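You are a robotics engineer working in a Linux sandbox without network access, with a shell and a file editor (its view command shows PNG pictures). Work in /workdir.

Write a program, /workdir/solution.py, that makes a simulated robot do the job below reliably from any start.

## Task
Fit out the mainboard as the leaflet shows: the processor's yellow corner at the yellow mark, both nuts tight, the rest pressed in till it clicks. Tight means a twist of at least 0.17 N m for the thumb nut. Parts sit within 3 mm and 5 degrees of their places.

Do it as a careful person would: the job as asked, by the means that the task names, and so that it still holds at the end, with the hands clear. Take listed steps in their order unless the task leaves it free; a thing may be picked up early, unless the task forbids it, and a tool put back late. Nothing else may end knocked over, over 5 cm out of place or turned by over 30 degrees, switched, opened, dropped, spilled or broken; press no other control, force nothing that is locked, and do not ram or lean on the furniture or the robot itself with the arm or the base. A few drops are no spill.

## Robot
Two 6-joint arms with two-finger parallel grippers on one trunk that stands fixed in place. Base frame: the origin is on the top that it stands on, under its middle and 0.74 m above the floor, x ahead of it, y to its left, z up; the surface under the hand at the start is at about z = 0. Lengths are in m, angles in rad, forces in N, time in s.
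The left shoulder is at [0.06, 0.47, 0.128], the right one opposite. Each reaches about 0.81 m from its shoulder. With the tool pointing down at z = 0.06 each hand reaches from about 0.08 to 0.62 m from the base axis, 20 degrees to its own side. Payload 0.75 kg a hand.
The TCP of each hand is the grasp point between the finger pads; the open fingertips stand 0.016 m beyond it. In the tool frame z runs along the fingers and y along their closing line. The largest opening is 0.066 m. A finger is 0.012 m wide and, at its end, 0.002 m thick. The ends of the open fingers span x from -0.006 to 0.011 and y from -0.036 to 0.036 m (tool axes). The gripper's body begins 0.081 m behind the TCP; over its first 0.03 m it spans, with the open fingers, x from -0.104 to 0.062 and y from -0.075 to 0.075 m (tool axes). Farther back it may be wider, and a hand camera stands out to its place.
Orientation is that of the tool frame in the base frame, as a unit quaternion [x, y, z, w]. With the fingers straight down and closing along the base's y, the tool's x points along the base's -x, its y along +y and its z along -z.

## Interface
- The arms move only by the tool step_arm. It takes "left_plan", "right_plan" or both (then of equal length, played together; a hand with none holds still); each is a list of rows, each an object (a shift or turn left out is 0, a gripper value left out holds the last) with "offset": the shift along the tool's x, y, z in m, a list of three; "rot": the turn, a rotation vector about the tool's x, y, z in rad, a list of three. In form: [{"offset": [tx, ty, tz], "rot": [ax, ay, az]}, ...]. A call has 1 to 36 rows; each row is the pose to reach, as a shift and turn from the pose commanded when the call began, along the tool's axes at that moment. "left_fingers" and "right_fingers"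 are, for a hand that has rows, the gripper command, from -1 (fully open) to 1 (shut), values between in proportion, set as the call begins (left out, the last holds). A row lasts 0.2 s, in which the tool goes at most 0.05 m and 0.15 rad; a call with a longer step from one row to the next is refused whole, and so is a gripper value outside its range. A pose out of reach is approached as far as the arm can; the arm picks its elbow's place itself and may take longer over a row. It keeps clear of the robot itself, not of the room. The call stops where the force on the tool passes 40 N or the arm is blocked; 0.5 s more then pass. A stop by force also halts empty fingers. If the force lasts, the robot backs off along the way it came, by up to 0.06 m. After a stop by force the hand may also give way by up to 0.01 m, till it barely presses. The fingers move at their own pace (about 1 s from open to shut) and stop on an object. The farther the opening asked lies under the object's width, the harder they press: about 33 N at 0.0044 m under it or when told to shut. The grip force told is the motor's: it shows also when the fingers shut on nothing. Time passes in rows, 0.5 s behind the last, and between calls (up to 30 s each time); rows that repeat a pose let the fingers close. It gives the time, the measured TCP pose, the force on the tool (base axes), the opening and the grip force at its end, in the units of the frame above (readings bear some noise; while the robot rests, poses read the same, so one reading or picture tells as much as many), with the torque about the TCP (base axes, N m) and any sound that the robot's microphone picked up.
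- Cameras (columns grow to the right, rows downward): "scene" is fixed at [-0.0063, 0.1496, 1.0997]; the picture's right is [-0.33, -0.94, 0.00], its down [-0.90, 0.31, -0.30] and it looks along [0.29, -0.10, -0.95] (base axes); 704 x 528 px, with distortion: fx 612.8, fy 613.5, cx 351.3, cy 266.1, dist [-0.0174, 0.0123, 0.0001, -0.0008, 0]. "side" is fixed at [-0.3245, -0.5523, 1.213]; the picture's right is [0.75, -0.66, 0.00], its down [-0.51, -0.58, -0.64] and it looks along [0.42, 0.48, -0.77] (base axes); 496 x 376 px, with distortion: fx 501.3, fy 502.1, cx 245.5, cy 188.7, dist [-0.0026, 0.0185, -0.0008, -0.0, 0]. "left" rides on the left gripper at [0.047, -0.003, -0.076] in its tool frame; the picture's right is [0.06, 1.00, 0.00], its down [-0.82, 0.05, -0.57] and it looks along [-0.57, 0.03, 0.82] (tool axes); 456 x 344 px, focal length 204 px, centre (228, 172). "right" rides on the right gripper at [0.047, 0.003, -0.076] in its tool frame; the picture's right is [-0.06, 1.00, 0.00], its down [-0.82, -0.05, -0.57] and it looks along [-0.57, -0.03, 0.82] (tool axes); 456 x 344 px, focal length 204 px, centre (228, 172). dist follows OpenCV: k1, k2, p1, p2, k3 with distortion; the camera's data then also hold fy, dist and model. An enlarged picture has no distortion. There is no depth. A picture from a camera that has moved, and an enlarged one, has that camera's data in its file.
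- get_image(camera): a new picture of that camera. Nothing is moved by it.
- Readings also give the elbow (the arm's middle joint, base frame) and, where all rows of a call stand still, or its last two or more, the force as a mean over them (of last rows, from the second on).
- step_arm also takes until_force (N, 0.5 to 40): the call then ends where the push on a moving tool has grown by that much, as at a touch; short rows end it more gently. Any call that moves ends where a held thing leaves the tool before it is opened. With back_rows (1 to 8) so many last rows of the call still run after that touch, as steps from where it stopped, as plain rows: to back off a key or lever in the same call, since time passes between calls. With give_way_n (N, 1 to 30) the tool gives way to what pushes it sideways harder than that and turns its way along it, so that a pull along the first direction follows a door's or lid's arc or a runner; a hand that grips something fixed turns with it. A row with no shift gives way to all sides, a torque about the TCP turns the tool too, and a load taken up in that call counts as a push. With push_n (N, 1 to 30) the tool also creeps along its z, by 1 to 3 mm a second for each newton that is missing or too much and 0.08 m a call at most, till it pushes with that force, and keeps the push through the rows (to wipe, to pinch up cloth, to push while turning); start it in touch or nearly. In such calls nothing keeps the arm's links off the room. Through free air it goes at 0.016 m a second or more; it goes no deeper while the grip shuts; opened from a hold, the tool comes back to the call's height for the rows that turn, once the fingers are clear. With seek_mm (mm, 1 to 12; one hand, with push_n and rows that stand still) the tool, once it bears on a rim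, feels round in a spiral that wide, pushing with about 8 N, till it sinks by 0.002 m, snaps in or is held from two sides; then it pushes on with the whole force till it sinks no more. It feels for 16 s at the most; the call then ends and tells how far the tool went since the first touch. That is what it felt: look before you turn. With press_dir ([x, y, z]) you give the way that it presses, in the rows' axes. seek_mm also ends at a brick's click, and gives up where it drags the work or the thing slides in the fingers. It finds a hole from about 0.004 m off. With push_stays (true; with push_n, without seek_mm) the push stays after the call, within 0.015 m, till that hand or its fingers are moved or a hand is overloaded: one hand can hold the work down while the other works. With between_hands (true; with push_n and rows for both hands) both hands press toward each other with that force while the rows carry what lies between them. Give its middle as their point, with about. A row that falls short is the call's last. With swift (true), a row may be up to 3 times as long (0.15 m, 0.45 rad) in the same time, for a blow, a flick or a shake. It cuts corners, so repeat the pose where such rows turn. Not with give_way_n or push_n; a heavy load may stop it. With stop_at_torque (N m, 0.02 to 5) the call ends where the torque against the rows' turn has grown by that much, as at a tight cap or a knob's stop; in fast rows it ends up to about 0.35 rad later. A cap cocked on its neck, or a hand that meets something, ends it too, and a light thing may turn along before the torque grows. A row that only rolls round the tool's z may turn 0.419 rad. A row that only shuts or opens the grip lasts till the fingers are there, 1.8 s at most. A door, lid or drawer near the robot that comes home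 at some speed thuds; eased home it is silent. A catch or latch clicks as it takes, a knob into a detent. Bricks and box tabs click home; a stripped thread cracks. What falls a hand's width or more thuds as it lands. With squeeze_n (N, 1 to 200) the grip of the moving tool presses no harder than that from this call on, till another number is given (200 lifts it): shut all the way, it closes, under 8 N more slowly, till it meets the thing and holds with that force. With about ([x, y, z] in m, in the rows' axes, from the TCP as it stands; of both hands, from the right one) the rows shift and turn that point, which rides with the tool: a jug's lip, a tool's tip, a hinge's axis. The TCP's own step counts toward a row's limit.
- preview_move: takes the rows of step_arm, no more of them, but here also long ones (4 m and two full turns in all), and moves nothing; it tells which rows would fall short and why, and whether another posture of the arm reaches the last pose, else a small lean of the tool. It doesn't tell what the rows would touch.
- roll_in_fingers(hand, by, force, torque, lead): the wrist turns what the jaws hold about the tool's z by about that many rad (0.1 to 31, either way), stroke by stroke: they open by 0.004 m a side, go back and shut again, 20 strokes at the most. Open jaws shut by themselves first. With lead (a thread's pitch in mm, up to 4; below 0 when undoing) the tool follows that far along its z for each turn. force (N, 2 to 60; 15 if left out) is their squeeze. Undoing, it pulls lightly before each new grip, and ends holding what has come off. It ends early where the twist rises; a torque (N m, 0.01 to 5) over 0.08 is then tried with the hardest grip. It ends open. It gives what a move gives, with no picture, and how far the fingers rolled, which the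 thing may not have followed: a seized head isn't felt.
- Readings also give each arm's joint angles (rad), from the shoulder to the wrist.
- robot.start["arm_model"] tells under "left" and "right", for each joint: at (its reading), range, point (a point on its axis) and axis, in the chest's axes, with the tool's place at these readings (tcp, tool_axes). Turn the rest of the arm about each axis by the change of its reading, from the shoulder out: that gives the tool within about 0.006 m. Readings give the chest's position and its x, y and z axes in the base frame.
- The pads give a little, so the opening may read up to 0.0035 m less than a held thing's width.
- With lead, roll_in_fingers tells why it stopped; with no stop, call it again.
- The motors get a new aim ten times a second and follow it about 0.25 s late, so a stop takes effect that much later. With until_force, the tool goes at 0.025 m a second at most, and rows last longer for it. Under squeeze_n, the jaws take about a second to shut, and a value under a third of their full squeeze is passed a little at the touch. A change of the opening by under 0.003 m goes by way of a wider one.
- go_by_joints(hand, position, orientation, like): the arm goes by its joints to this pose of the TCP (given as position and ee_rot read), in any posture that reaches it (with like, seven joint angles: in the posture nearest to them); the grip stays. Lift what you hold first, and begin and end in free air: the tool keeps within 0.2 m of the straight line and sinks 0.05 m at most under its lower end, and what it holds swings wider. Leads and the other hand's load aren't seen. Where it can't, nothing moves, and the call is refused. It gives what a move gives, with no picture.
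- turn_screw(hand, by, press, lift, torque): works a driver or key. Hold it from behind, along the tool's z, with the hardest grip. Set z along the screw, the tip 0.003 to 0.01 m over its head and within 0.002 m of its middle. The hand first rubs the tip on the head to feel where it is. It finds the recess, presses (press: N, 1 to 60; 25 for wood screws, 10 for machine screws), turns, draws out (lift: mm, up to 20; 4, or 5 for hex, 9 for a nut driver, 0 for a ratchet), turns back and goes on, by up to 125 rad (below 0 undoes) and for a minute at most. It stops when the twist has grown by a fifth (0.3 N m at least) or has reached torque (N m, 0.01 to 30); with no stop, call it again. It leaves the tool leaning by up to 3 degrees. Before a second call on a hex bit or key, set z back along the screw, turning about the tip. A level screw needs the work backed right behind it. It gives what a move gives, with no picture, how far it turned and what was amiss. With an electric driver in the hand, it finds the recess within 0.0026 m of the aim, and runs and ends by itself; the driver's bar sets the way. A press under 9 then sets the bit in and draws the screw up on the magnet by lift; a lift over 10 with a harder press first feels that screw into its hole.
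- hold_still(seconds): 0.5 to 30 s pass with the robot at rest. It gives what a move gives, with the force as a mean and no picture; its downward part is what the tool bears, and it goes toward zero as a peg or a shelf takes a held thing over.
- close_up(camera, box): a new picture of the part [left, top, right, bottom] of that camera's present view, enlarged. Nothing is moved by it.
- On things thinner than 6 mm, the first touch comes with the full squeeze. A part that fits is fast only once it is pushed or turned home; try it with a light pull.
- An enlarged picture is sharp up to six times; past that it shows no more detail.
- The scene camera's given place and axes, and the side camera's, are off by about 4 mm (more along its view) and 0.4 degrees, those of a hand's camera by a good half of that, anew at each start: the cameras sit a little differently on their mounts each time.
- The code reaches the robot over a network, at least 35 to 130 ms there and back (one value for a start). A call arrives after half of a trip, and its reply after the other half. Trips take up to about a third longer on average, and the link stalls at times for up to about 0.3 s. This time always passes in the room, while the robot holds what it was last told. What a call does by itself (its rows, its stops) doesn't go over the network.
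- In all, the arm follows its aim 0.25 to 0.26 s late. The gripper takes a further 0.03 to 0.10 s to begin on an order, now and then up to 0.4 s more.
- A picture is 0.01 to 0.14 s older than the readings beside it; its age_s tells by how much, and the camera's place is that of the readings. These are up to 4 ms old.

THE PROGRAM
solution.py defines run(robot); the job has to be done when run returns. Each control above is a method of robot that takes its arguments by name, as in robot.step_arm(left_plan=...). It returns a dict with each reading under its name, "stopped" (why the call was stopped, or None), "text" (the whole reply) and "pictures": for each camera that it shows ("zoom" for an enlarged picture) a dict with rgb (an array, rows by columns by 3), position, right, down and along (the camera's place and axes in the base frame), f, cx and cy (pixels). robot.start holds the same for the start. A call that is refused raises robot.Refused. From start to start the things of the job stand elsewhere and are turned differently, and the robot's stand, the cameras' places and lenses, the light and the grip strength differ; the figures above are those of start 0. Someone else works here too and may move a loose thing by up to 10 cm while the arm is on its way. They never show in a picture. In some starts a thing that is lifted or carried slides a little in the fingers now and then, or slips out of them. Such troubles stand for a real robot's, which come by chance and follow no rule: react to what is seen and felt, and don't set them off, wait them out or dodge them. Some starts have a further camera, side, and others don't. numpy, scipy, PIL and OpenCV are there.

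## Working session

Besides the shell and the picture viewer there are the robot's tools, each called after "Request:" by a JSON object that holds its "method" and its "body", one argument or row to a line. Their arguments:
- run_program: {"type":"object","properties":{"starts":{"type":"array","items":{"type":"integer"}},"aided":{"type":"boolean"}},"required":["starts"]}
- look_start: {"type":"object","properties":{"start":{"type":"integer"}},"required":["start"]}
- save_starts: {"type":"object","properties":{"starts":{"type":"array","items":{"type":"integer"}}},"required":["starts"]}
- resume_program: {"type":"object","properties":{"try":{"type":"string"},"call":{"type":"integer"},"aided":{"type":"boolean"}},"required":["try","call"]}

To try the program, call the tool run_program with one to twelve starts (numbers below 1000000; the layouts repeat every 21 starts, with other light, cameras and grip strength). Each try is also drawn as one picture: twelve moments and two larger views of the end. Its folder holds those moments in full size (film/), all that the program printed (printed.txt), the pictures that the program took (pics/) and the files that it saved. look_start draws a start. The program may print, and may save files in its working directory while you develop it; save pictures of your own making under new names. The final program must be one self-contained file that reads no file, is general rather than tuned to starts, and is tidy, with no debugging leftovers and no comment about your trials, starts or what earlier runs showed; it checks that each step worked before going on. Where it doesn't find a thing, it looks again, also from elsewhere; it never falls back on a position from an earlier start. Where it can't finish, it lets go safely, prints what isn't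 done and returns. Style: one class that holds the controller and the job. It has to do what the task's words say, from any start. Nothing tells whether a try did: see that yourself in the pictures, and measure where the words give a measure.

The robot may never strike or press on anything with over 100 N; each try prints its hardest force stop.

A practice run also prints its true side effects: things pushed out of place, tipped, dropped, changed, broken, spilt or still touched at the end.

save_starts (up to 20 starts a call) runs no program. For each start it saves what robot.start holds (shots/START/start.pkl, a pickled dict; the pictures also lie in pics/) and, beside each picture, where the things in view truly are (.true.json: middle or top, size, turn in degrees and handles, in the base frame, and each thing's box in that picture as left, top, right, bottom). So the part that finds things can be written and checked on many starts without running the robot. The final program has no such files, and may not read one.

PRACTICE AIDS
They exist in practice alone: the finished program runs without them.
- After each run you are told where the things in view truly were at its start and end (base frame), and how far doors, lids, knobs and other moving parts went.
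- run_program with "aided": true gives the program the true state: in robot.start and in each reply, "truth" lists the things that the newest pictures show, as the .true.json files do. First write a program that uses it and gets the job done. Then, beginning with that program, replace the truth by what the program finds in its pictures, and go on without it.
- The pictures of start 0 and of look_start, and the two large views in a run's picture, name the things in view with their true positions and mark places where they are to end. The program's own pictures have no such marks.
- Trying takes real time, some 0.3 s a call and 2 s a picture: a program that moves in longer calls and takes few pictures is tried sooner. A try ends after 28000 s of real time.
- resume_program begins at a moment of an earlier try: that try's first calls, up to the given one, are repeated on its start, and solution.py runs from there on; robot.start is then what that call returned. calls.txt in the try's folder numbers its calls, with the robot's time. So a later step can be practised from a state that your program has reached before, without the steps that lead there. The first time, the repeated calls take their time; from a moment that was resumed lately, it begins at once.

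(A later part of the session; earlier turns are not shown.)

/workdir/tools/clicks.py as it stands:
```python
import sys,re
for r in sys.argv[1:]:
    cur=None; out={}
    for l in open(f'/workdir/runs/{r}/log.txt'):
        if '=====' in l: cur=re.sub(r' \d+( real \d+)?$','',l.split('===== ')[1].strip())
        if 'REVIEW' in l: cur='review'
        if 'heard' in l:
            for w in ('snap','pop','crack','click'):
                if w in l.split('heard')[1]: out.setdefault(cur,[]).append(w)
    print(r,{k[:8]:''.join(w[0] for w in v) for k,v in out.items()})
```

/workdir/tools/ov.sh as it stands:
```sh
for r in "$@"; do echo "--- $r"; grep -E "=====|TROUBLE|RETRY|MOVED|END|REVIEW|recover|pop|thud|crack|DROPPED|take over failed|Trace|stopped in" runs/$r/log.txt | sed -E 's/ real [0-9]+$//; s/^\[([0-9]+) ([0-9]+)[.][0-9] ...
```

Request:
{"method": "run_program", "body": {
  "starts": [43,45,47,53]
}}

```text
start 43: the program ran to its end; ended at 1192 s after 771 calls; force stops 0; side effects: none; picture: runs/041_start43/film.png
truly, at the start (base frame, m): mainboard test rig middle [0.33, 0.17, 0.026], turned -90.0 degrees; processor middle [0.263, 0.34, 0.017], turned -93.0 degrees; processor cooler middle [0.394, 0.34, 0.021], turned -103.0 degrees; thumb nut middle [0.474, 0.154, 0.008], turned 32.0 degrees; thumb nut middle [0.485, 0.304, 0.008], turned 173.0 degrees; cooler fan middle [0.203, 0.409, 0.008], turned -85.0 degrees; memory module middle [0.396, -0.02, 0.028], turned -105.0 degrees; memory module middle [0.385, -0.059, 0.028], turned -105.0 degrees; network card middle [0.142, 0.024, 0.006], turned -178.0 degrees; sound card middle [0.168, 0.132, 0.006], turned -122.0 degrees; chip heat sink middle [0.166, 0.285, 0.008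], turned -179.0 degrees; boot stick middle [0.376, -0.094, 0.029], turned -105.0 degrees; beeper middle [0.313, 0.427, 0.007], turned -63.0 degrees; arcade stick case middle [0.33, -0.44, 0.026], turned -90.0 degrees; leaflet middle [0.629, -0.44, 0.133], turned -90.0 degrees; shaft sleeve middle [0.395, -0.25, 0.016], turned -90.0 degrees
truly, at the end (base frame, m): mainboard test rig middle [0.33, 0.17, 0.026], turned -90.0 degrees; processor middle [0.352, 0.192, 0.026], turned -90.0 degrees; processor cooler middle [0.351, 0.191, 0.05], turned -90.0 degrees; thumb nut middle [0.309, 0.192, 0.042], turned 37.0 degrees; thumb nut middle [0.395, 0.192, 0.042], turned 168.0 degrees; cooler fan middle [0.351, 0.191, 0.073], turned -90.0 degrees; memory module middle [0.348, 0.095, 0.039], turned -90.0 degrees; memory module middle [0.348, 0.125, 0.039], turned -90.0 degrees; network card middle [0.282, 0.207, 0.049], turned -90.0 degrees; sound card middle [0.254, 0.206, 0.049], turned -90.0 degrees; chip heat sink middle [0.261, 0.133, 0.029], turned 90.0 degrees; boot stick middle [0.262, 0.097, 0.046], turned 90.0 degrees; beeper middle [0.3, 0.149, 0.029], turned -122.0 degrees; address label middle [0.203, 0.645, 0.075], turned -90.0 degrees; label feeder middle [0.246, 0.645, 0.038], turned -90.0 degrees; arcade stick case middle [0.33, -0.44, 0.026], turned -90.0 degrees
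The mainboard is fitted out.

start 45: the program ran to its end; ended at 1368 s after 843 calls; force stops 0; side effects: none; picture: runs/041_start45/film.png
truly, at the start (base frame, m): mainboard test rig middle [0.33, 0.17, 0.026], turned -90.0 degrees; processor middle [0.302, 0.313, 0.017], turned -83.0 degrees; processor cooler middle [0.423, 0.39, 0.021], turned -162.0 degrees; thumb nut middle [0.476, 0.238, 0.008], turned 64.0 degrees; thumb nut middle [0.349, 0.382, 0.008], turned -25.0 degrees; cooler fan middle [0.242, 0.461, 0.008], turned -138.0 degrees; memory module middle [0.41, -0.007, 0.028], turned -88.0 degrees; memory module middle [0.411, -0.047, 0.028], turned -88.0 degrees; network card middle [0.168, 0.196, 0.006], turned 171.0 degrees; sound card middle [0.153, 0.03, 0.006], turned 33.0 degrees; chip heat sink middle [0.135, 0.302, 0.008], turned 111.0 degrees; boot stick middle [0.413, -0.083, 0.029], turned -88.0 degrees; beeper middle [0.48, 0.167, 0.007], turned 155.0 degrees; card holder middle [0.381, -0.038, 0.008], turned -88.0 degrees; ball top middle [0.33, -0.175, 0.016], turned -90.0 degrees; small orange button middle [0.395, -0.185, 0.015], turned -90.0 degrees
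truly, at the end (base frame, m): mainboard test rig middle [0.33, 0.17, 0.026], turned -90.0 degrees; processor middle [0.352, 0.192, 0.026], turned -90.0 degrees; processor cooler middle [0.351, 0.191, 0.05], turned 90.0 degrees; thumb nut middle [0.395, 0.192, 0.042], turned 92.0 degrees; thumb nut middle [0.309, 0.192, 0.042], turned -35.0 degrees; cooler fan middle [0.351, 0.191, 0.073], turned -180.0 degrees; memory module middle [0.349, 0.095, 0.039], turned -90.0 degrees; memory module middle [0.348, 0.125, 0.039], turned -90.0 degrees; network card middle [0.282, 0.206, 0.049], turned -90.0 degrees; sound card middle [0.254, 0.207, 0.05], turned -90.0 degrees; chip heat sink middle [0.261, 0.133, 0.029], turned 90.0 degrees; boot stick middle [0.262, 0.097, 0.045], turned 90.0 degrees; beeper middle [0.3, 0.149, 0.029], turned 169.0 degrees; address label middle [0.203, 0.645, 0.075], turned -90.0 degrees; label feeder middle [0.246, 0.645, 0.038], turned -90.0 degrees; switch box middle [0.045, 0.63, 0.009], turned -90.0 degrees
The mainboard is fitted out.

start 47: the program ran to its end; ended at 1717 s after 1045 calls; force stops 0; side effects: none; picture: runs/041_start47/film.png
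truly, at the start (base frame, m): mainboard test rig middle [0.372, 0.17, 0.026], turned -77.0 degrees; processor middle [0.18, 0.249, 0.017], turned -107.0 degrees; processor cooler middle [0.363, 0.351, 0.021], turned -99.0 degrees; thumb nut middle [0.449, 0.381, 0.008], turned 161.0 degrees; thumb nut middle [0.421, 0.456, 0.008], turned -41.0 degrees; cooler fan middle [0.291, 0.485, 0.008], turned -71.0 degrees; memory module middle [0.377, -0.023, 0.028], turned -80.0 degrees; memory module middle [0.384, -0.062, 0.028], turned -80.0 degrees; network card middle [0.188, -0.09, 0.006], turned 28.0 degrees; sound card middle [0.149, -0.028, 0.006], turned 20.0 degrees; chip heat sink middle [0.547, 0.476, 0.008], turned -88.0 degrees; boot stick middle [0.39, -0.097, 0.029], turned -80.0 degrees; beeper middle [0.512, 0.382, 0.007], turned 86.0 degrees; card holder middle [0.353, -0.057, 0.008], turned -80.0 degrees; ball top middle [0.33, -0.175, 0.016], turned -90.0 degrees; small orange button middle [0.395, -0.185, 0.015], turned -90.0 degrees
truly, at the end (base frame, m): mainboard test rig middle [0.372, 0.17, 0.026], turned -77.0 degrees; processor middle [0.389, 0.196, 0.026], turned -77.0 degrees; processor cooler middle [0.388, 0.195, 0.05], turned -77.0 degrees; thumb nut middle [0.431, 0.206, 0.042], turned 121.0 degrees; thumb nut middle [0.347, 0.187, 0.042], turned -74.0 degrees; cooler fan middle [0.388, 0.195, 0.073], turned -167.0 degrees; memory module middle [0.4, 0.13, 0.039], turned -77.0 degrees; memory module middle [0.407, 0.101, 0.04], turned -77.0 degrees; network card middle [0.317, 0.195, 0.049], turned -77.0 degrees; sound card middle [0.29, 0.189, 0.05], turned -77.0 degrees; chip heat sink middle [0.313, 0.119, 0.029], turned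 -77.0 degrees; boot stick middle [0.322, 0.084, 0.046], turned -77.0 degrees; beeper middle [0.348, 0.143, 0.029], turned 37.0 degrees; address label middle [0.203, 0.645, 0.075], turned -90.0 degrees; label feeder middle [0.246, 0.645, 0.038], turned -90.0 degrees; switch box middle [0.045, 0.63, 0.009], turned -90.0 degrees
The mainboard is fitted out.

start 53: the program ran to its end; ended at 1269 s after 811 calls; force stops 0; side effects: none; picture: runs/041_start53/film.png
truly, at the start (base frame, m): mainboard test rig middle [0.349, 0.174, 0.026], turned 98.0 degrees; processor middle [0.168, 0.261, 0.017], turned -126.0 degrees; processor cooler middle [0.369, 0.349, 0.021], turned -73.0 degrees; thumb nut middle [0.489, 0.429, 0.008], turned -157.0 degrees; thumb nut middle [0.366, 0.435, 0.008], turned 180.0 degrees; cooler fan middle [0.161, 0.354, 0.008], turned -100.0 degrees; memory module middle [0.393, 0.007, 0.028], turned -84.0 degrees; memory module middle [0.397, -0.033, 0.028], turned -84.0 degrees; network card middle [0.166, -0.024, 0.006], turned -10.0 degrees; sound card middle [0.243, -0.123, 0.006], turned -46.0 degrees; chip heat sink middle [0.492, 0.334, 0.008], turned -106.0 degrees; boot stick middle [0.401, -0.069, 0.029], turned -84.0 degrees; beeper middle [0.245, 0.405, 0.007], turned 142.0 degrees; arcade stick case middle [0.33, -0.44, 0.026], turned -90.0 degrees; leaflet middle [0.629, -0.44, 0.133], turned -90.0 degrees; address label middle [0.203, 0.645, 0.075], turned -90.0 degrees
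truly, at the end (base frame, m): mainboard test rig middle [0.349, 0.174, 0.026], turned 98.0 degrees; processor middle [0.331, 0.149, 0.026], turned 98.0 degrees; processor cooler middle [0.332, 0.15, 0.05], turned -81.0 degrees; thumb nut middle [0.288, 0.143, 0.042], turned -175.0 degrees; thumb nut middle [0.373, 0.155, 0.042], turned 150.0 degrees; cooler fan middle [0.332, 0.15, 0.073], turned -171.0 degrees; memory module middle [0.325, 0.216, 0.039], turned 98.0 degrees; memory module middle [0.321, 0.246, 0.04], turned 98.0 degrees; network card middle [0.402, 0.144, 0.049], turned 98.0 degrees; sound card middle [0.43, 0.148, 0.049], turned 98.0 degrees; chip heat sink middle [0.413, 0.22, 0.029], turned -82.0 degrees; boot stick middle [0.407, 0.256, 0.045], turned -83.0 degrees; beeper middle [0.376, 0.199, 0.029], turned 122.0 degrees; address label middle [0.203, 0.645, 0.075], turned -90.0 degrees; label feeder middle [0.246, 0.645, 0.038], turned -90.0 degrees; switch box middle [0.045, 0.63, 0.009], turned -90.0 degrees
The mainboard is fitted out.
```

```bash
cd /workdir && bash tools/ov.sh 041_start43 041_start45 041_start47 041_start53 | head -150; python3 tools/clicks.py 041_start43 041_start45 041_start47 041_start53 | head -70
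```

```text
--- 041_start43
[33 78] processor 0; [85 162] cooler 0; [123 210] first nut 0; [265 426] second nut 0; [381 608] beeper 0; [414 649] fan 0; [446 695] first RAM 0; [498 768] second RAM 0; [551 849] network card 0; [618 959] sound card 0; [687 1071] heat sink 0; [721 1121] boot stick 0; [757 1178] REVIEW; [771 1191] END real 1880 cpu 88; 

--- 041_start45
[27 76] processor 0; [79 158] cooler 0; [121 234] first nut 0; [254 434] second nut 0; [371 621] beeper 0; [406 668] fan 0; [440 715] first RAM 0; [492 795] second RAM 0; [542 868] sound card 0; [583 951] RETRY; [593 959] RETRY; [611 980] RETRY; [645 1022] network card 0; [733 1184] heat sink 0; [737 1194] T: it is not where it was seen; [739 1198] heat sink 1; [750 1225] T: it is not where it was seen; [752 1229] heat sink 2; [790 1291] boot stick 0; [829 1355] REVIEW; [843 1368] END real 2154 cpu 152; 

--- 041_start47
[29 76] processor 0; [77 157] cooler 0; [109 202] first nut 0; [260 439] second nut 0; [371 624] beeper 0; [404 675] fan 0; [436 723] first RAM 0; [477 783] RETRY; [514 834] second RAM 0; [516 840] T: there is no way to take it; [516 840] second RAM 1; [518 844] T: there is no way to take it; [520 848] second RAM 2; [522 852] T: there is no way to take it; [522 852] second RAM 3; [524 856] T: there is no way to take it; [524 856] second RAM 4; [526 859] T: there is no way to take it; [526 859] second RAM 5; [528 864] T: there is no way to take it; [528 864] second RAM 6; [530 868] T: there is no way to take it; [530 868] second RAM 7; [532 872] T: there is no way to take it; [532 872] network card 0; [598 1000] sound card 0; [642 1094] RETRY; [660 1117] RETRY; [683 1146] RETRY; [702 1169] RETRY; [724 1197] RETRY; [743 1221] RETRY; [764 1247] RETRY; [765 1248] T: it does not go in; [771 1260]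 sound card 1; [859 1443] heat sink 0; [888 1491] boot stick 0; [925 1548] REVIEW; [936 1552] second RAM 0; [938 1561] T: there is no way to take it; [938 1561] second RAM 1; [940 1566] T: there is no way to take it; [940 1566] second RAM 2; [942 1571] T: there is no way to take it; [942 1571] second RAM 3; [944 1575] T: there is no way to take it; [944 1575] second RAM 4; [946 1579] T: there is no way to take it; [946 1579] second RAM 5; [948 1584] T: there is no way to take it; [948 1584] second RAM 6; [950 1588] T: there is no way to take it; [950 1588] second RAM 7; [952 1593] T: there is no way to take it; [952 1593] REVIEW; [969 1608] second RAM 0; [971 1613] T: there is no way to take it; [971 1613] second RAM 1; [973 1616] T: there is no way to take it; [973 1616] second RAM 2; [975 1620] T: there is no way to take it; [975 1620] second RAM 3; [977 1624] T: there is no way to take it; [977 1624] second RAM 4; [979 1628] T: there is no way to take it; [979 1628] second RAM 5; [981 1632] T: there is no way to take it; [981 1632] second RAM 6; [1028 1699] REVIEW; [1045 1717] END real 2649 cpu 163; 

--- 041_start53
[46 87] processor 0; [96 172] cooler 0; [138 222] first nut 0; [252 394] second nut 0; [396 606] beeper 0; [425 643] fan 0; [459 686] first RAM 0; [506 760] second RAM 0; [555 831] sound card 0; [619 946] network card 0; [684 1064] heat sink 0; [703 1098] T: it is not seen between the fingers; [710 1116] heat sink 1; [740 1168] boot stick 0; [793 1254] REVIEW; [811 1269] END real 2026 cpu 111; 

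041_start43 {'beeper': 's', 'fan': 's', 'first me': 's', 'second m': 's', 'network ': 's', 'sound ca': 's', 'heat sin': 's', 'boot sti': 's'}
041_start45 {'beeper': 's', 'fan': 's', 'first me': 's', 'second m': 's', 'sound ca': 's', 'network ': 's', 'heat sin': 's', 'boot sti': 's'}
041_start47 {'beeper': 's', 'fan': 's', 'first me': 's', 'network ': 's', 'sound ca': 's', 'heat sin': 's', 'boot sti': 's', 'second m': 's'}
041_start53 {'beeper': 's', 'fan': 's', 'first me': 's', 'second m': 's', 'sound ca': 's', 'network ': 's', 'heat sin': 's', 'boot sti': 's'}
```

View /workdir/runs/041_start47/film.png

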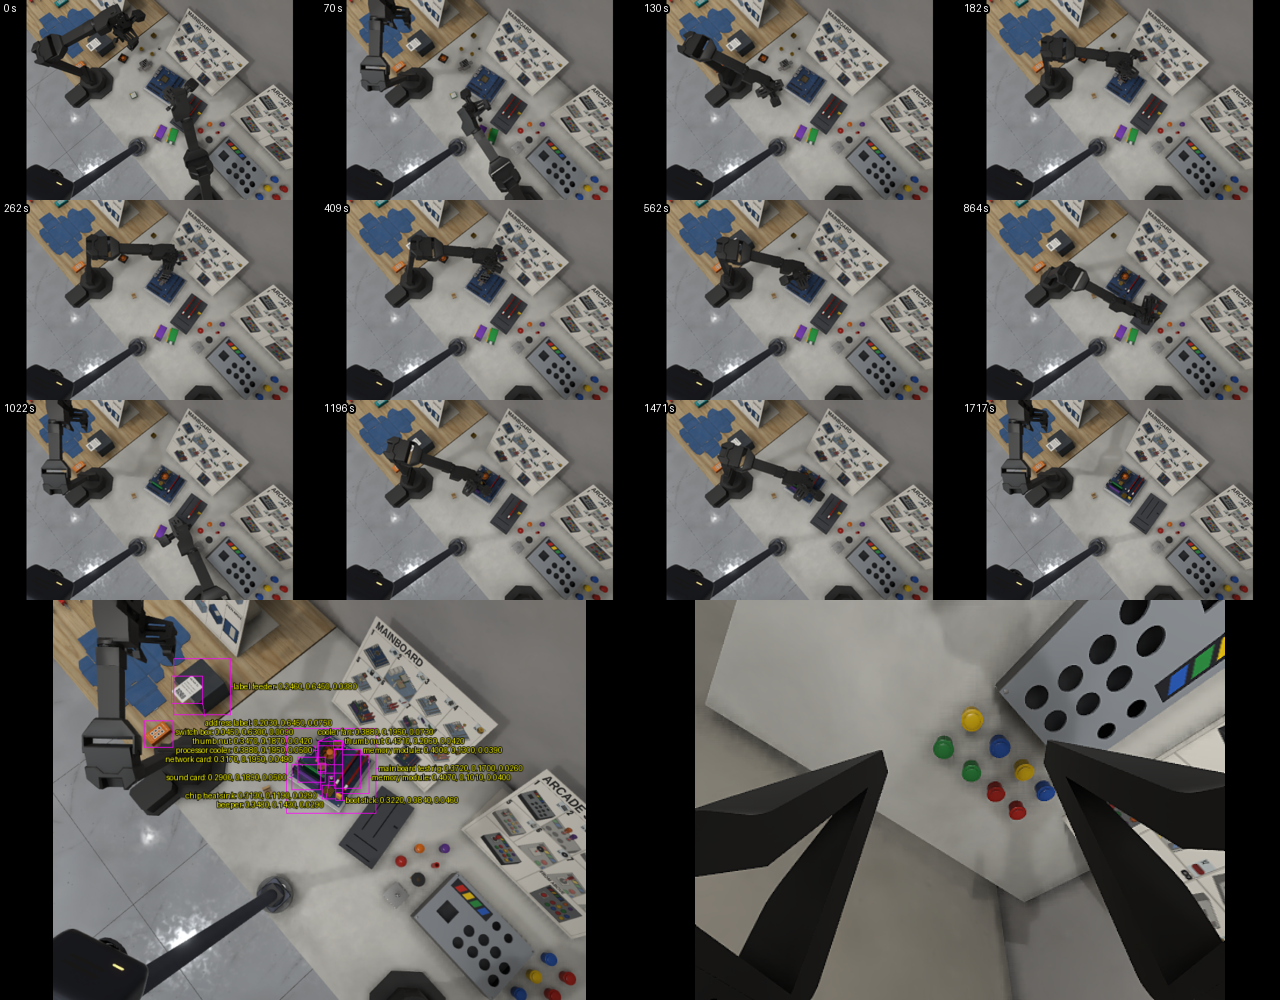

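```bash
cd /workdir && awk '/^\[436 /,/^\[534 /' runs/041_start47/log.txt | cut -c1-220 | head -150
```

```text
[436 723.5] fit 66 board score 0.78 count 1315
[436 723.5] fit 67 seated fan score 0.51 count 564
[436 723.5] SEATED fan 0.51 [-0.24 -0.53  0.49  0.17 -1.07 -0.07]
[436 723.5] ===== first memory module 0 real 1102
[438 730.1] fit 68 inspect first memory module score 0.58 count 149
[438 730.1]   merits [0.46 0.42 0.25 0.21] [-0.77  0.41 -0.43  0.   -0.    0.06]
[438 730.1] TAKE left first memory module tip [ 0.  0. 20.] z [ 0.21  0.   -0.98] cost 2.1 open 23 clear 8.0 low 28.6
[441 740.0] fit 69 first memory module score 0.49 count 283
[443 742.2] fit 70 first memory module score 0.52 count 260
[448 748.2] at grasp [ 1.38 -1.18  1.93 -0.52 -0.41 -0.18] [-4.8  8.9 -0.3]
[449 749.6] gripped 0.0059 31.8 width 0.0067
[453 754.8] fit 71 held first memory module score 0.66 count 182
[453 754.8]   firm 0.54 loose 0.66 wild 0.49 [-0.35  2.46  0.31 -2.1  -0.18  0.35]
[453 754.8] fit 72 board score 0.60 count 802
[458 760.4] fit 73 held first memory module score 0.60 count 166
[458 760.4]   firm 0.60 loose 0.60 wild 0.60 [-0.05 -0.1   0.12  0.07 -0.01  0.03]
[458 760.4] fit 74 board score 0.77 count 561
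[463 766.5] touch [-0.04  1.09  6.94 -0.16 -0.08 -0.07] [ 1.2 -0.1  3.4]
[466 770.5] touch [ 1.17  0.81  6.51  0.16 -0.1   0.18] [-1.9  2.8  2.9]
[469 774.1] touch [ 0.69 -1.07  6.35 -0.29 -0.17  0.04] [ 0.1 -1.   2.7]
[472 777.7] touch [ 0.04 -1.    7.14 -0.31 -0.29  0.16] [ 1.8 -0.7  2. ]
[474 780.2] touch [ 0.33 -2.07  7.35 -0.4  -0.27 -0.09] [ 0.8 -0.9  1.3]
[477 783.8] touch [-0.12  1.06  6.52 -0.19 -0.3   0.06] [-0.1  0.2  4.2]
[477 783.8] RETRY
[481 786.7] fit 75 held first memory module score 0.62 count 172
[481 786.7]   firm 0.62 loose 0.61 wild 0.61 [-0.02  0.05  0.   -0.06  0.02  0.07]
[481 786.7] fit 76 board score 0.75 count 609
[486 790.9] fit 77 held first memory module score 0.61 count 165
[486 790.9]   firm 0.61 loose 0.60 wild 0.61 [-0.01 -0.09  0.04  0.07 -0.   -0.  ]
[486 790.9] fit 78 board score 0.75 count 567
[488 793.9] touch [ 0.56  0.74  6.05  0.03 -0.17 -0.14] [-0.5  1.2  4.7]
[489 796.2]   bear 5.0 [0.76 0.93 4.96 0.15 0.05 0.09] [-4.5  4.7  7.2]
[490 798.5]   bear 11.0 [ 0.85  1.07  4.29 -0.3  -0.03 -0.16] [ 2.9 -3.8 10.3]
[491 801.0]   bear 17.0 [0.56 1.1  2.78 0.05 0.17 0.1 ] [-1.9  3.6 18.2]
[492 803.2]   bear 23.0 [ 0.19  1.07  1.3  -0.19  0.19  0.2 ] [ 3.9 -4.2 23.3]
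[499 811.4] fit 79 board score 0.70 count 962
[499 811.4] fit 80 seated first memory module score 0.60 count 357
[499 811.4] SEATED first memory module 0.60 [ 0.63  1.11  2.37  0.24 -1.77  0.01]
[501 817.0] fit 81 board score 0.78 count 516
[507 825.4]   thumbs 8.0 [ 0.51 -0.82  3.55  0.12 -0.11 -0.14] [ 0.22 -0.89  9.72]
[508 827.6]   thumbs 16.0 [ 1.2  -0.41  1.7   0.46 -0.24 -0.13] [-1.52  1.29 16.79]
[509 829.9]   reply step_arm None | heard: snap
[509 829.9]   thumbs 24.0 [ 1.44 -0.32  0.27  0.03 -0.05 -0.12] [ 3.14 -3.47 21.51]
[514 834.0] fit 82 board score 0.81 count 1236
[514 834.0] fit 83 seated first memory module score 0.49 count 305
[514 834.0] SEATED first memory module 0.49 [ 0.49 -0.13 -0.3  -1.23 -0.26  0.07]
[514 834.0] ===== second memory module 0 real 1286
[516 840.1] fit 84 inspect second memory module score 0.57 count 175
[516 840.1]   merits [0.39 0.46 0.18 0.22] [-0.73  2.37 -2.19  2.92 -0.26  0.26]
[516 840.1] TROUBLE there is no way to take it
[516 840.1] ===== second memory module 1 real 1294
[518 844.6] fit 85 inspect second memory module score 0.61 count 168
[518 844.6]   merits [0.52 0.49 0.28 0.25] [-0.05  0.05  0.13 -0.04  0.    0.46]
[518 844.6] TROUBLE there is no way to take it
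[520 848.7] ===== second memory module 2 real 1303
[522 852.0] fit 86 inspect second memory module score 0.42 count 143
[522 852.0]   merits [0.33 0.3  0.15 0.12] [-0.13 -0.29  0.05 -0.02 -0.   -0.3 ]
[522 852.0] TROUBLE there is no way to take it
[522 852.0] ===== second memory module 3 real 1308
[524 856.1] fit 87 inspect second memory module score 0.48 count 152
[524 856.1]   merits [0.44 0.37 0.22 0.19] [ 0.16  0.42 -0.05  0.01  0.   -0.1 ]
[524 856.1] TROUBLE there is no way to take it
[524 856.1] ===== second memory module 4 real 1313
[526 859.9] fit 88 inspect second memory module score 0.40 count 133
[526 859.9]   merits [0.32 0.31 0.17 0.15] [-0.42 -0.5   0.14 -0.01  0.01  0.08]
[526 859.9] TROUBLE there is no way to take it
[526 859.9] ===== second memory module 5 real 1318
[528 864.2] fit 89 inspect second memory module score 0.58 count 168
[528 864.2]   merits [0.54 0.47 0.28 0.19] [ 0.65  0.57 -0.08  0.    0.   -0.18]
[528 864.2] TROUBLE there is no way to take it
[528 864.2] ===== second memory module 6 real 1325
[530 868.5] fit 90 inspect second memory module score 0.56 count 147
[530 868.5]   merits [0.46 0.43 0.26 0.24] [-0.35 -0.4   0.04 -0.02 -0.01  0.39]
[530 868.5] TROUBLE there is no way to take it
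[530 868.5] ===== second memory module 7 real 1330
[532 872.7] fit 91 inspect second memory module score 0.51 count 171
[532 872.7]   merits [0.47 0.41 0.23 0.2 ] [-0.09  0.29  0.01  0.01  0.   -0.24]
[532 872.7] TROUBLE there is no way to take it
[532 872.7] ===== network card 0 real 1335
[534 876.3] fit 92 inspect network card score 0.65 count 219
```

```bash
cd /workdir && cat src/h_handling.py
```

```text
    # ------------------------------------------------------------ taking hold

    def strain(self, arm, T):
        """How awkward it is to bring the tool down to T; infinite where the arm cannot."""
        angles = arm.solve(T)
        room = np.minimum(arm.room(angles), arm.room(arm.solve(shifted(T, UP * 0.05))))
        lowest = T[..., 2, 3] + (T[..., 2, :3] @ np.vstack([HAND_BODY.corners, fingers(0).corners]).T).min(-1)
        cost = abs(angles[..., 3]) + abs(angles[..., 5]) / 4 + 0.1 / (abs(room) + 0.05)
        return np.where((room > 0.04) & (lowest > -5 * MM), cost, np.inf)

    def elbow_room(self, part, T, width):
        """The opening that keeps the fingers best clear of the part and all else at T, and by how much."""
        openings = np.minimum(width + np.array([16, 12, 8, 5]) * MM, WIDEST)
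        skins = [apply(T, hand_skin(opening, 5)) for opening in openings]
        gaps = np.array([(openings - width) / 2, [self.distance(skin, 8 * MM, part) for skin in skins],
                         [3 * skin[:, 2].min() + 4 * MM for skin in skins]])
        best = np.exp(-gaps / (1.5 * MM)).sum(0).argmin()
        return openings[best], gaps[:2, best].min()

    def choose_grasp(self, arm, part, grasps, goals):
        """The best (grasp, goal) for taking the part from where it is to one of the goals, or None.

        After a setback, chance has a say in the choice.
        """
        strains = self.strain(arm, part.pose @ np.array([grasp.tool for grasp in grasps]))
        grasps = [grasp._replace(cost=grasp.cost + strain + self.random.rand() * min(self.setbacks, 3))
                  for grasp, strain in zip(grasps, strains) if strain < np.inf]
        grasps = [grasp._replace(cost=grasp.cost + self.crowding(arm, part, part.pose, grasp))
                  for grasp in sorted(grasps, key=lambda grasp: grasp.cost)[:120]
                  if arm.room(arm.solve(part.stand_off(grasp, 0.035))) > 0.02]
        if not (grasps and len(goals)):
            return None
        tools = np.array([grasp.tool for grasp in grasps])
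        costs = np.array([[grasp.cost for grasp in grasps] + self.strain(arm, goal @ tools) for goal in goals])
        best, choice = np.inf, None
        for g, k in zip(*np.unravel_index(np.argsort(costs, None)[:200], costs.shape)):
            if costs[g, k] >= best:
                break
            cost = costs[g, k] + self.crowding(arm, part, goals[g], grasps[k])
            if cost < best:
                best, choice = cost, (grasps[k], goals[g])
        return choice

    def crowding(self, arm, part, T, grasp):
        """A cost for the want of room round the hand when it holds the part at T."""
        opening, clear = self.elbow_room(part, T @ grasp.tool, grasp.width)
        clear = self.distance(apply(T @ grasp.tool, hand_skin(grasp.width, 5)), clear, part)
        lowest = apply(T @ grasp.tool, hand_skin(opening, 5))[:, 2].min()
        if min(clear, lowest) < -(2.5 + 0.7 * self.setbacks) * MM or arm.fouls_base(arm.solve(T @ grasp.tool), opening):
            return np.inf
        return max(0, 4.5 - clear / MM) ** 2 / 4 + max(0, 3 - lowest / MM) ** 2 / 6

    def take(self, arm, part, grasp, rise=0.4, lean=0.1):
        """Shuts the fingers on the part, guided by sight; its height (mm) and tilt (degrees) are in so much doubt."""
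        opening = self.elbow_room(part, part.pose @ grasp.tool, grasp.width)[0]
        self.log('TAKE', arm.hand, part.name, 'tip', apply(grasp.tool, TIP) * 1e3, 'z', grasp.tool[:3, 2], 'cost %.1f open %.0f clear %.1f low %.1f' % (grasp.cost, opening / MM, self.elbow_room(part, part.pose @ grasp.tool, grasp.width)[1] / MM, apply(part.pose @ grasp.tool, hand_skin(opening, 5))[:, 2].min() / MM))
        self.travel(arm, part.stand_off(grasp, 0.035), WIDEST)
        self.sight_part(arm, part, spread(6, 6, rise, lean))
        self.line(arm, part.stand_off(grasp, 6 * MM), opening=opening)
        self.sight_part(arm, part, spread(2, 2, rise, lean))
        self.settle(arm, part.stand_off(grasp, 6 * MM), max((opening - grasp.width) / 5, MM))
        goal, part.upset, part.misses = part.pose @ grasp.tool, True, part.misses + 1
        if self.line(arm, goal, 0.4) or norm(gap(goal, arm.tool())[:3]) > 7 * MM and norm(arm.force) > 10:
            raise Trouble("something is in the fingers' way")
        self.settle(arm, goal, 1.0 * MM, 2)
        self.log('at grasp', mmdeg(gap(part.pose @ grasp.tool, arm.tool())), arm.force)
        self.grip(arm, 0)
        self.log('gripped', arm.opening, arm.squeeze, 'width', grasp.width)
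        if not 0.85 * grasp.width - 3.5 * MM < arm.opening < grasp.width + 9 * MM:
            raise Trouble("the fingers did not get hold of it")
        arm.load, arm.grasp, part.misses = part, inv(arm.tool()) @ part.pose, 0

    def pick(self, arm, part, grasp):
        hemmed_in = self.elbow_room(part, part.pose @ grasp.tool, grasp.width)[1] < 0.5 * MM or part.misses >= 2
        if part.upset and hemmed_in and self.shove(part):
            raise Trouble("there is no room for the fingers round it")
        self.take(arm, part, grasp, *((1, 1.5) if part.upset else (3, 3) if abs(part.pose[2, 2]) < 0.9 else ()))
        if part.shape is PROCESSOR and self.rest.pose is None and 8 * MM < part.pose[2, 3] < 18 * MM:
            self.rest.pose = part.pose
        self.line(arm, shifted(arm.tool(), UP * 0.05), 0.5)
        self.check_hold(arm)

    def check_hold(self, arm):
        if arm.opening < 2 * MM:
            raise Trouble("it has slipped out of the fingers")

    def let_go(self, arm, way=UP * 0.045):
        part = arm.load
        part.pose = arm.tool() @ arm.grasp
        self.ease(arm)
        self.grip(arm, self.elbow_room(part, arm.tool(), arm.opening + 1 * MM)[0])
        arm.load = None
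        self.line(arm, shifted(arm.tool(), way), 0.6)

    def fetch(self, part):
        """Gets the part into the left hand, fit for putting it in. Returns the seat that suits the grasp."""
        goals = [self.board.pose @ seat for seat in part.seats]
        for _ in range(4):
            choice = self.choose_grasp(self.left, part, part.grasps, goals)
            if choice:
                self.pick(self.left, part, choice[0])
                return inv(self.board.pose) @ choice[1]
            if self.hand_over(part, goals):
                return part.seats[0]
            if not (self.lay_anew(part) or self.shove(part)):
                break
            self.find(part)
        raise Trouble("there is no way to take it")

    def hand_over(self, part, goals):
        """Takes a lying part by one end with the right hand and gives it to the left. Returns whether that can be done."""
        left, right = self.left, self.right
        ends = [grasp._replace(cost=grasp.cost + 1.2 * (abs(grasp.tool[0, 2]) < 0.05)) for grasp in part.spare
                if abs(apply(grasp.tool, TIP)[0]) > 0.03 and grasp.tool[0, 2] * grasp.tool[0, 3] < 0.003]
        meeting = pose((0.27, 0, 0.12), turn(-X * np.pi / 4) @ turn(UP * np.pi * (part.pose[2, 1] > 0)))
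        choice = ends and self.choose_grasp(right, part, ends, [meeting])
        if not choice:
            return False
        self.employ(right)
        self.pick(right, part, choice[0])
        self.travel(right, meeting @ inv(right.grasp))
        for last in (False, False, True):
            try:
                self.take_over(part, goals)
                break
            except Trouble as trouble:
                self.log('take over failed', trouble)
                if last:
                    raise
                self.withdraw(left)
        self.grip(right, WIDEST)
        self.line(right, right.tool() @ pose((0, 0, -0.06)), 0.6)
        self.park(right)
        self.check_hold(left)
        return True

    def take_over(self, part, goals):
        """Shuts the left hand on the part that the right hand holds out."""
        left, right = self.left, self.right
        self.check_hold(right)
        self.sight_load(right, self.look(right, apply(right.tool() @ right.grasp, part.around())))
        giver = Thing(Shape(fingers(right.opening, 1).solids + HAND_BODY.solids), right.tool())
        part.pose, right.load = right.tool() @ right.grasp, None
        self.fixtures.append(giver)
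        try:
            choice = self.choose_grasp(left, part, part.grasps, goals)
            if not choice:
                raise Trouble("the left hand cannot take it over")
            self.take(left, part, choice[0], 5, 1.5)
        finally:
            self.fixtures.remove(giver)
            right.load = None if left.load else part

    def withdraw(self, arm):
        """Opens the empty fingers a little and draws them back."""
        self.grip(arm, min(max(arm.opening, 10 * MM) + 8 * MM, WIDEST), squeeze_n=200)
        self.line(arm, arm.tool() @ pose(-UP * 0.06), 0.5)

    def free_places(self, part, faces, shared):
        """Poses in which the part would rest on one of these faces, with room round it; if asked, for both hands."""
        spots = np.array(list(itertools.product(np.arange(0.11, 0.45, 0.02), np.arange(-0.1, 0.5, 0.02), [0])))
        for arm in self.arms[:1 + shared]:
            spots = spots[abs(norm(spots - arm.shoulder * (1, 1, 0)) - 0.38) < 0.185]
        rooms = [self.distance(spot[None] + UP * 5 * MM, 0.08, part) - 0.05 * norm(spot - (0.25, 0.2, 0)) for spot in spots]
        places = [shifted(T, spot) for spot in spots[np.argsort(rooms)[-12:]] for face in faces for T in yawed(face, 1)[::3]]
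        return [T for T in places if self.distance(apply(T, part.skin) * (1, 1, 0.3), 0.012, part) >= 0.012]

    def lay(self, arm, goal):
        """Sets the load down on the table."""
        self.travel(arm, shifted(goal, UP * 0.03) @ inv(arm.grasp))
        self.line(arm, goal @ inv(arm.grasp), 0.3, wrench=np.zeros(6))
        self.let_go(arm)

    def lay_anew(self, part):
        """Moves a flat part to between the arms, or turns any other towards upright. Returns whether that can be done."""
        by_top = np.array([grasp.tool for grasp in part.spare + part.grasps if grasp.tool[2, 2] < -0.65])
        for faces in part.stages:
            for arm in self.arms:
                goals = self.free_places(part, faces, part.flat or arm is self.right)
                goals = [T for T in goals if part.flat or self.strain(self.left, T @ by_top).min() < 1.5]
                choice = self.choose_grasp(arm, part, part.spare, goals)
                if choice:
                    self.employ(arm)
                    self.pick(arm, part, choice[0])
                    self.lay(arm, choice[1])
                    self.employ(self.left)
                    return True
        return False

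    def shoves(self, part):
        """Yields (worth, arm, tool, opening, shift) for each way to push a part along to where it has more room."""
        skin, middle = apply(part.pose, part.skin), apply(part.pose, part.shape.middle)
        tip = max(skin[:, 2].min() + 2 * MM, middle[2] - 4 * MM)
        for across, way, _ in np.swapaxes(turn(UP * np.arange(24)[:, None] * np.pi / 12), 1, 2):
            rooms = np.array([self.distance(skin + way * k / 100 + UP * 2 * MM, 0.03, part) for k in range(12)])
            rooms = rooms[np.cumprod(rooms > np.clip(rooms[0] - MM, -3.5 * MM, MM)) > 0]
            if not len(rooms) or rooms.max() < rooms[0] + 5 * MM:
                continue
            opening = np.clip(0.4 * np.ptp(skin @ across), 4 * MM, 0.04)
            back = ((middle - skin) @ way)[abs((skin - middle) @ across) < opening / 2 + 8 * MM].max()
            start, shift = np.r_[(middle - way * (back + 0.01))[:2], tip], way * (rooms.argmax() / 100 + 5 * MM)
            for arm, side, lean in itertools.product(self.arms, SIDES, (0, 0.3, -0.15)):
                R = turn(across * lean) @ np.array([way * side, across * side, -UP]).T
                path = shifted(pose(start - R @ TIP, R), np.linspace(0 * shift, shift, 6))
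                clear = min(self.distance(apply(T, hand_skin(opening, 5)), 5 * MM, part) for T in path)
                if clear > 0 and not any(arm.fouls_base(angles, opening) for angles in arm.solve(path)):
                    worth = (rooms.max() + 4 * clear) / MM - 60 * norm(shift) - 3 * self.strain(arm, path).max()
                    yield worth, arm, path[0], opening, shift

    def shove(self, part):
        """Pushes a part that is hemmed in to where it has more room. Returns whether that can be done."""
        worth, *best = max(self.shoves(part), key=lambda shove: shove[0], default=[-np.inf])
        if worth == -np.inf:
            return False
        arm, start, opening, shift = best
        self.log('SHOVE', arm.hand, part.name, '%.0f' % worth, shift * 1e3, opening)
        self.employ(arm)
        self.travel(arm, shifted(start, UP * 0.045), opening)
        self.settle(arm, shifted(start, UP * 0.045))
        self.line(arm, start, 0.3)
        self.line(arm, shifted(start, shift), 0.2)
        self.line(arm, shifted(arm.tool(), UP * 0.05 - shift / norm(shift) * 0.01), 0.5)
        part.pose, part.upset, part.misses = shifted(part.pose, shift * (1 - 5 * MM / norm(shift))), True, 0
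        self.employ(self.left)
        return True

    def put_aside(self, arm):
        """Sets the load down at a free place, on the face that leaves the hand most nearly upright."""
        part = arm.load
        part.pose = arm.tool() @ arm.grasp
        for face in sorted(part.faces, key=lambda face: (face @ inv(arm.grasp))[2, 2])[:2]:
            goals = self.free_places(part, [face], False)
            goals = [T for T in goals if self.strain(arm, T @ inv(arm.grasp)) < np.inf]
            costs = [self.strain(arm, T @ inv(arm.grasp))
                     + self.crowding(arm, part, T, Grasp(inv(arm.grasp), arm.opening, 0)) for T in goals]
            for best in np.argsort(costs)[:min(4, np.isfinite(costs).sum())]:
                with contextlib.suppress(Trouble):
                    return self.lay(arm, goals[best]) if arm.load else None
        below = self.clearance(np.vstack([apply(part.pose, part.skin), apply(arm.tool(), hand_skin(WIDEST, 15))]), 0.3)
        self.line(arm, shifted(arm.tool(), -UP * below), 0.3)
        self.let_go(arm)

    # ------------------------------------------------------------ putting in

    def line_up(self, arm, seat):
        """Brings the load just over its seat, by sight. Returns the seat's pose as the arm sees it."""
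        part = arm.load
        self.travel(arm, shifted(self.board.pose @ seat, UP * (part.rim + 0.03)) @ inv(arm.grasp))
        for _ in range(2):
            self.check_hold(arm)
            near = apply(arm.tool() @ arm.grasp, part.around())
            views = [self.look(arm), self.look(arm, np.vstack([near, apply(self.board.pose @ seat, part.around())]))]
            self.sight_load(arm, views[1])
            place = self.need_board(arm, views) @ seat
            goal = shifted(place, UP * (part.rim + 5 * MM)) @ inv(arm.grasp)
            self.line(arm, goal, 0.5)
            self.settle(arm, goal)
        return place

    def offset(self, arm, seat):
        """Where the load is, in the axes of its seat."""
        return (inv(seat) @ arm.tool() @ arm.grasp)[:3, 3]

    def touch_down(self, arm, seat):
        """Sets the load lightly on its seat, again and again till it lands true. Returns whether it did."""
        part, lead, clicks = arm.load, np.zeros(3), self.clicks
        for _ in range(6):
            over, under = (shifted(seat, lead + UP * (part.rim + z * MM)) @ inv(arm.grasp) for z in (4, -2.5))
            if lead.any():
                self.line(arm, shifted(arm.tool(), UP * max(over[2, 3] - arm.tool()[2, 3], 3 * MM)), 0.4)
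            if norm(gap(over, arm.tool())[:2]) > 0.7 * MM:
                self.line(arm, over, 0.4)
            self.line(arm, under, 0.12, wrench=np.zeros(6))
            miss = self.offset(arm, seat)
            self.log('touch', where(self, arm, seat), arm.force)
            if self.clicks > clicks or abs(miss[:2]).max() < (0.9 if miss[2] > part.rim - 1.8 * MM else 1.6) * MM:
                return True
            if miss[2] > part.rim + 3 * MM:
                break
            lead[:2] = np.clip(lead[:2] - 0.4 * (seat[:3, :3] @ miss)[:2], -2.5 * MM, 2.5 * MM)
        return False

    def lower(self, arm, seat):
        """Lets the load down from where it has touched, as far as it goes under a light push. Returns its height."""
        height = self.offset(arm, seat)[2]
        for _ in range(8):
            here = arm.tool() @ arm.grasp
            goal = pose(here[:3, 3] - UP * np.clip(height + 2 * MM, 2 * MM, 7 * MM), seat[:3, :3]) @ inv(arm.grasp)
            self.line(arm, goal, 0.12, wrench=np.zeros(6))
            if self.offset(arm, seat)[2] > height - 1.5 * MM:
                self.push(arm, goal, 3, np.eye(3)[:2] * 1.5)
            before, height = height, self.offset(arm, seat)[2]
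            if height > before - 1.5 * MM:
                break
        self.log('  lower', where(self, arm, seat), arm.force)
        self.ease(arm)
        return height

    def press_in(self, arm, seat):
        """Presses the load in from where it has touched down, till it clicks. Returns whether it has entered."""
        part, clicks = arm.load, self.clicks
        size = (part.shape.high - part.shape.low)[:2]
        sway = seat[:3, :2].T * np.maximum(size / size.max(), 0.4)[:, None] * np.clip(size.max() / 0.025, 1.5, 4)
        arm.jolted, first = True, self.offset(arm, seat)[2]
        for force in np.arange(5, min(part.force, max(0.85 * arm.squeeze, 18)), 6):
            here = arm.tool() @ arm.grasp
            stopped = self.push(arm, pose(here[:3, 3] - UP * MM, seat[:3, :3]) @ inv(arm.grasp), force,
                                sway * min(1, force / 10))
            miss = self.offset(arm, seat)
            self.log('  bear', force, where(self, arm, seat), arm.force)
            if self.clicks > clicks or stopped or miss[2] < -2 * MM or abs(miss[:2]).max() > 3 * MM:
                break
        self.ease(arm)
        sunk = miss[2] < max(0.6 * part.rim, 2.5 * MM, min(first, part.rim + MM) - 1.5 * MM)
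        return self.clicks > clicks or (sunk and abs(miss[:2]).max() < 2.5 * MM)

    def press_home(self, arm, part, height):
        """Presses on the top of a part that stands this high with both fingertips, which also levels it."""
        thumbs = min(part.thumbs, key=lambda way: way.cost + self.strain(arm, part.pose @ way.tool))
        self.travel(arm, shifted(part.pose @ thumbs.tool, UP * 0.03), thumbs.width)
        goal, clicks = self.need_board(arm, [self.look(arm)]) @ part.seat @ thumbs.tool, self.clicks
        self.line(arm, shifted(goal, UP * (height + 5 * MM)), 0.5)
        self.settle(arm, shifted(goal, UP * (height + 5 * MM)))
        self.line(arm, shifted(goal, UP * (height - MM)), 0.12, wrench=np.zeros(6))
        start = arm.tool()
        for force in part.force * np.array([0.25, 0.5, 0.75, 1, 1]):
            stopped = self.push(arm, pose(np.r_[start[:2, 3], arm.tool()[2, 3] - MM], goal[:3, :3]), force, np.zeros((2, 3)))
            self.log('  thumbs', force, mmdeg(gap(arm.tool(), goal)), arm.force)
            if self.clicks > clicks or stopped or norm(gap(arm.tool(), start)[:2]) > 4 * MM:
                break
        self.ease(arm)
        self.line(arm, shifted(arm.tool(), UP * 0.045), 0.6)
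        part.fast = part.fast or self.clicks > clicks

    def put_in(self, arm, seat):
        """Brings the load into its seat and lets go. A try that misses is made again, a little to one side."""
        part, clicks = arm.load, self.clicks
        longest = np.argmax((part.shape.high - part.shape.low)[:2])
        for wander in (0, 0, 0.8, -0.8, 0, 1.5, -1.5):
            place = self.line_up(arm, seat)
            if self.touch_down(arm, place @ pose(np.eye(3)[longest] * wander * MM)):
                if part.force:
                    entered = self.clicks > clicks or self.press_in(arm, place)
                else:
                    entered = part.rim < 5 * MM or self.lower(arm, place) < 0.55 * part.rim
                if entered:
                    self.let_go(arm)
                    part.seat, part.pose, part.fast = seat, self.board.pose @ seat, self.clicks > clicks
                    return
            self.log('RETRY')
            self.line(arm, shifted(arm.tool(), UP * (part.rim + 0.015 - self.offset(arm, place)[2])), 0.3)
        raise Trouble("it does not go in")
```

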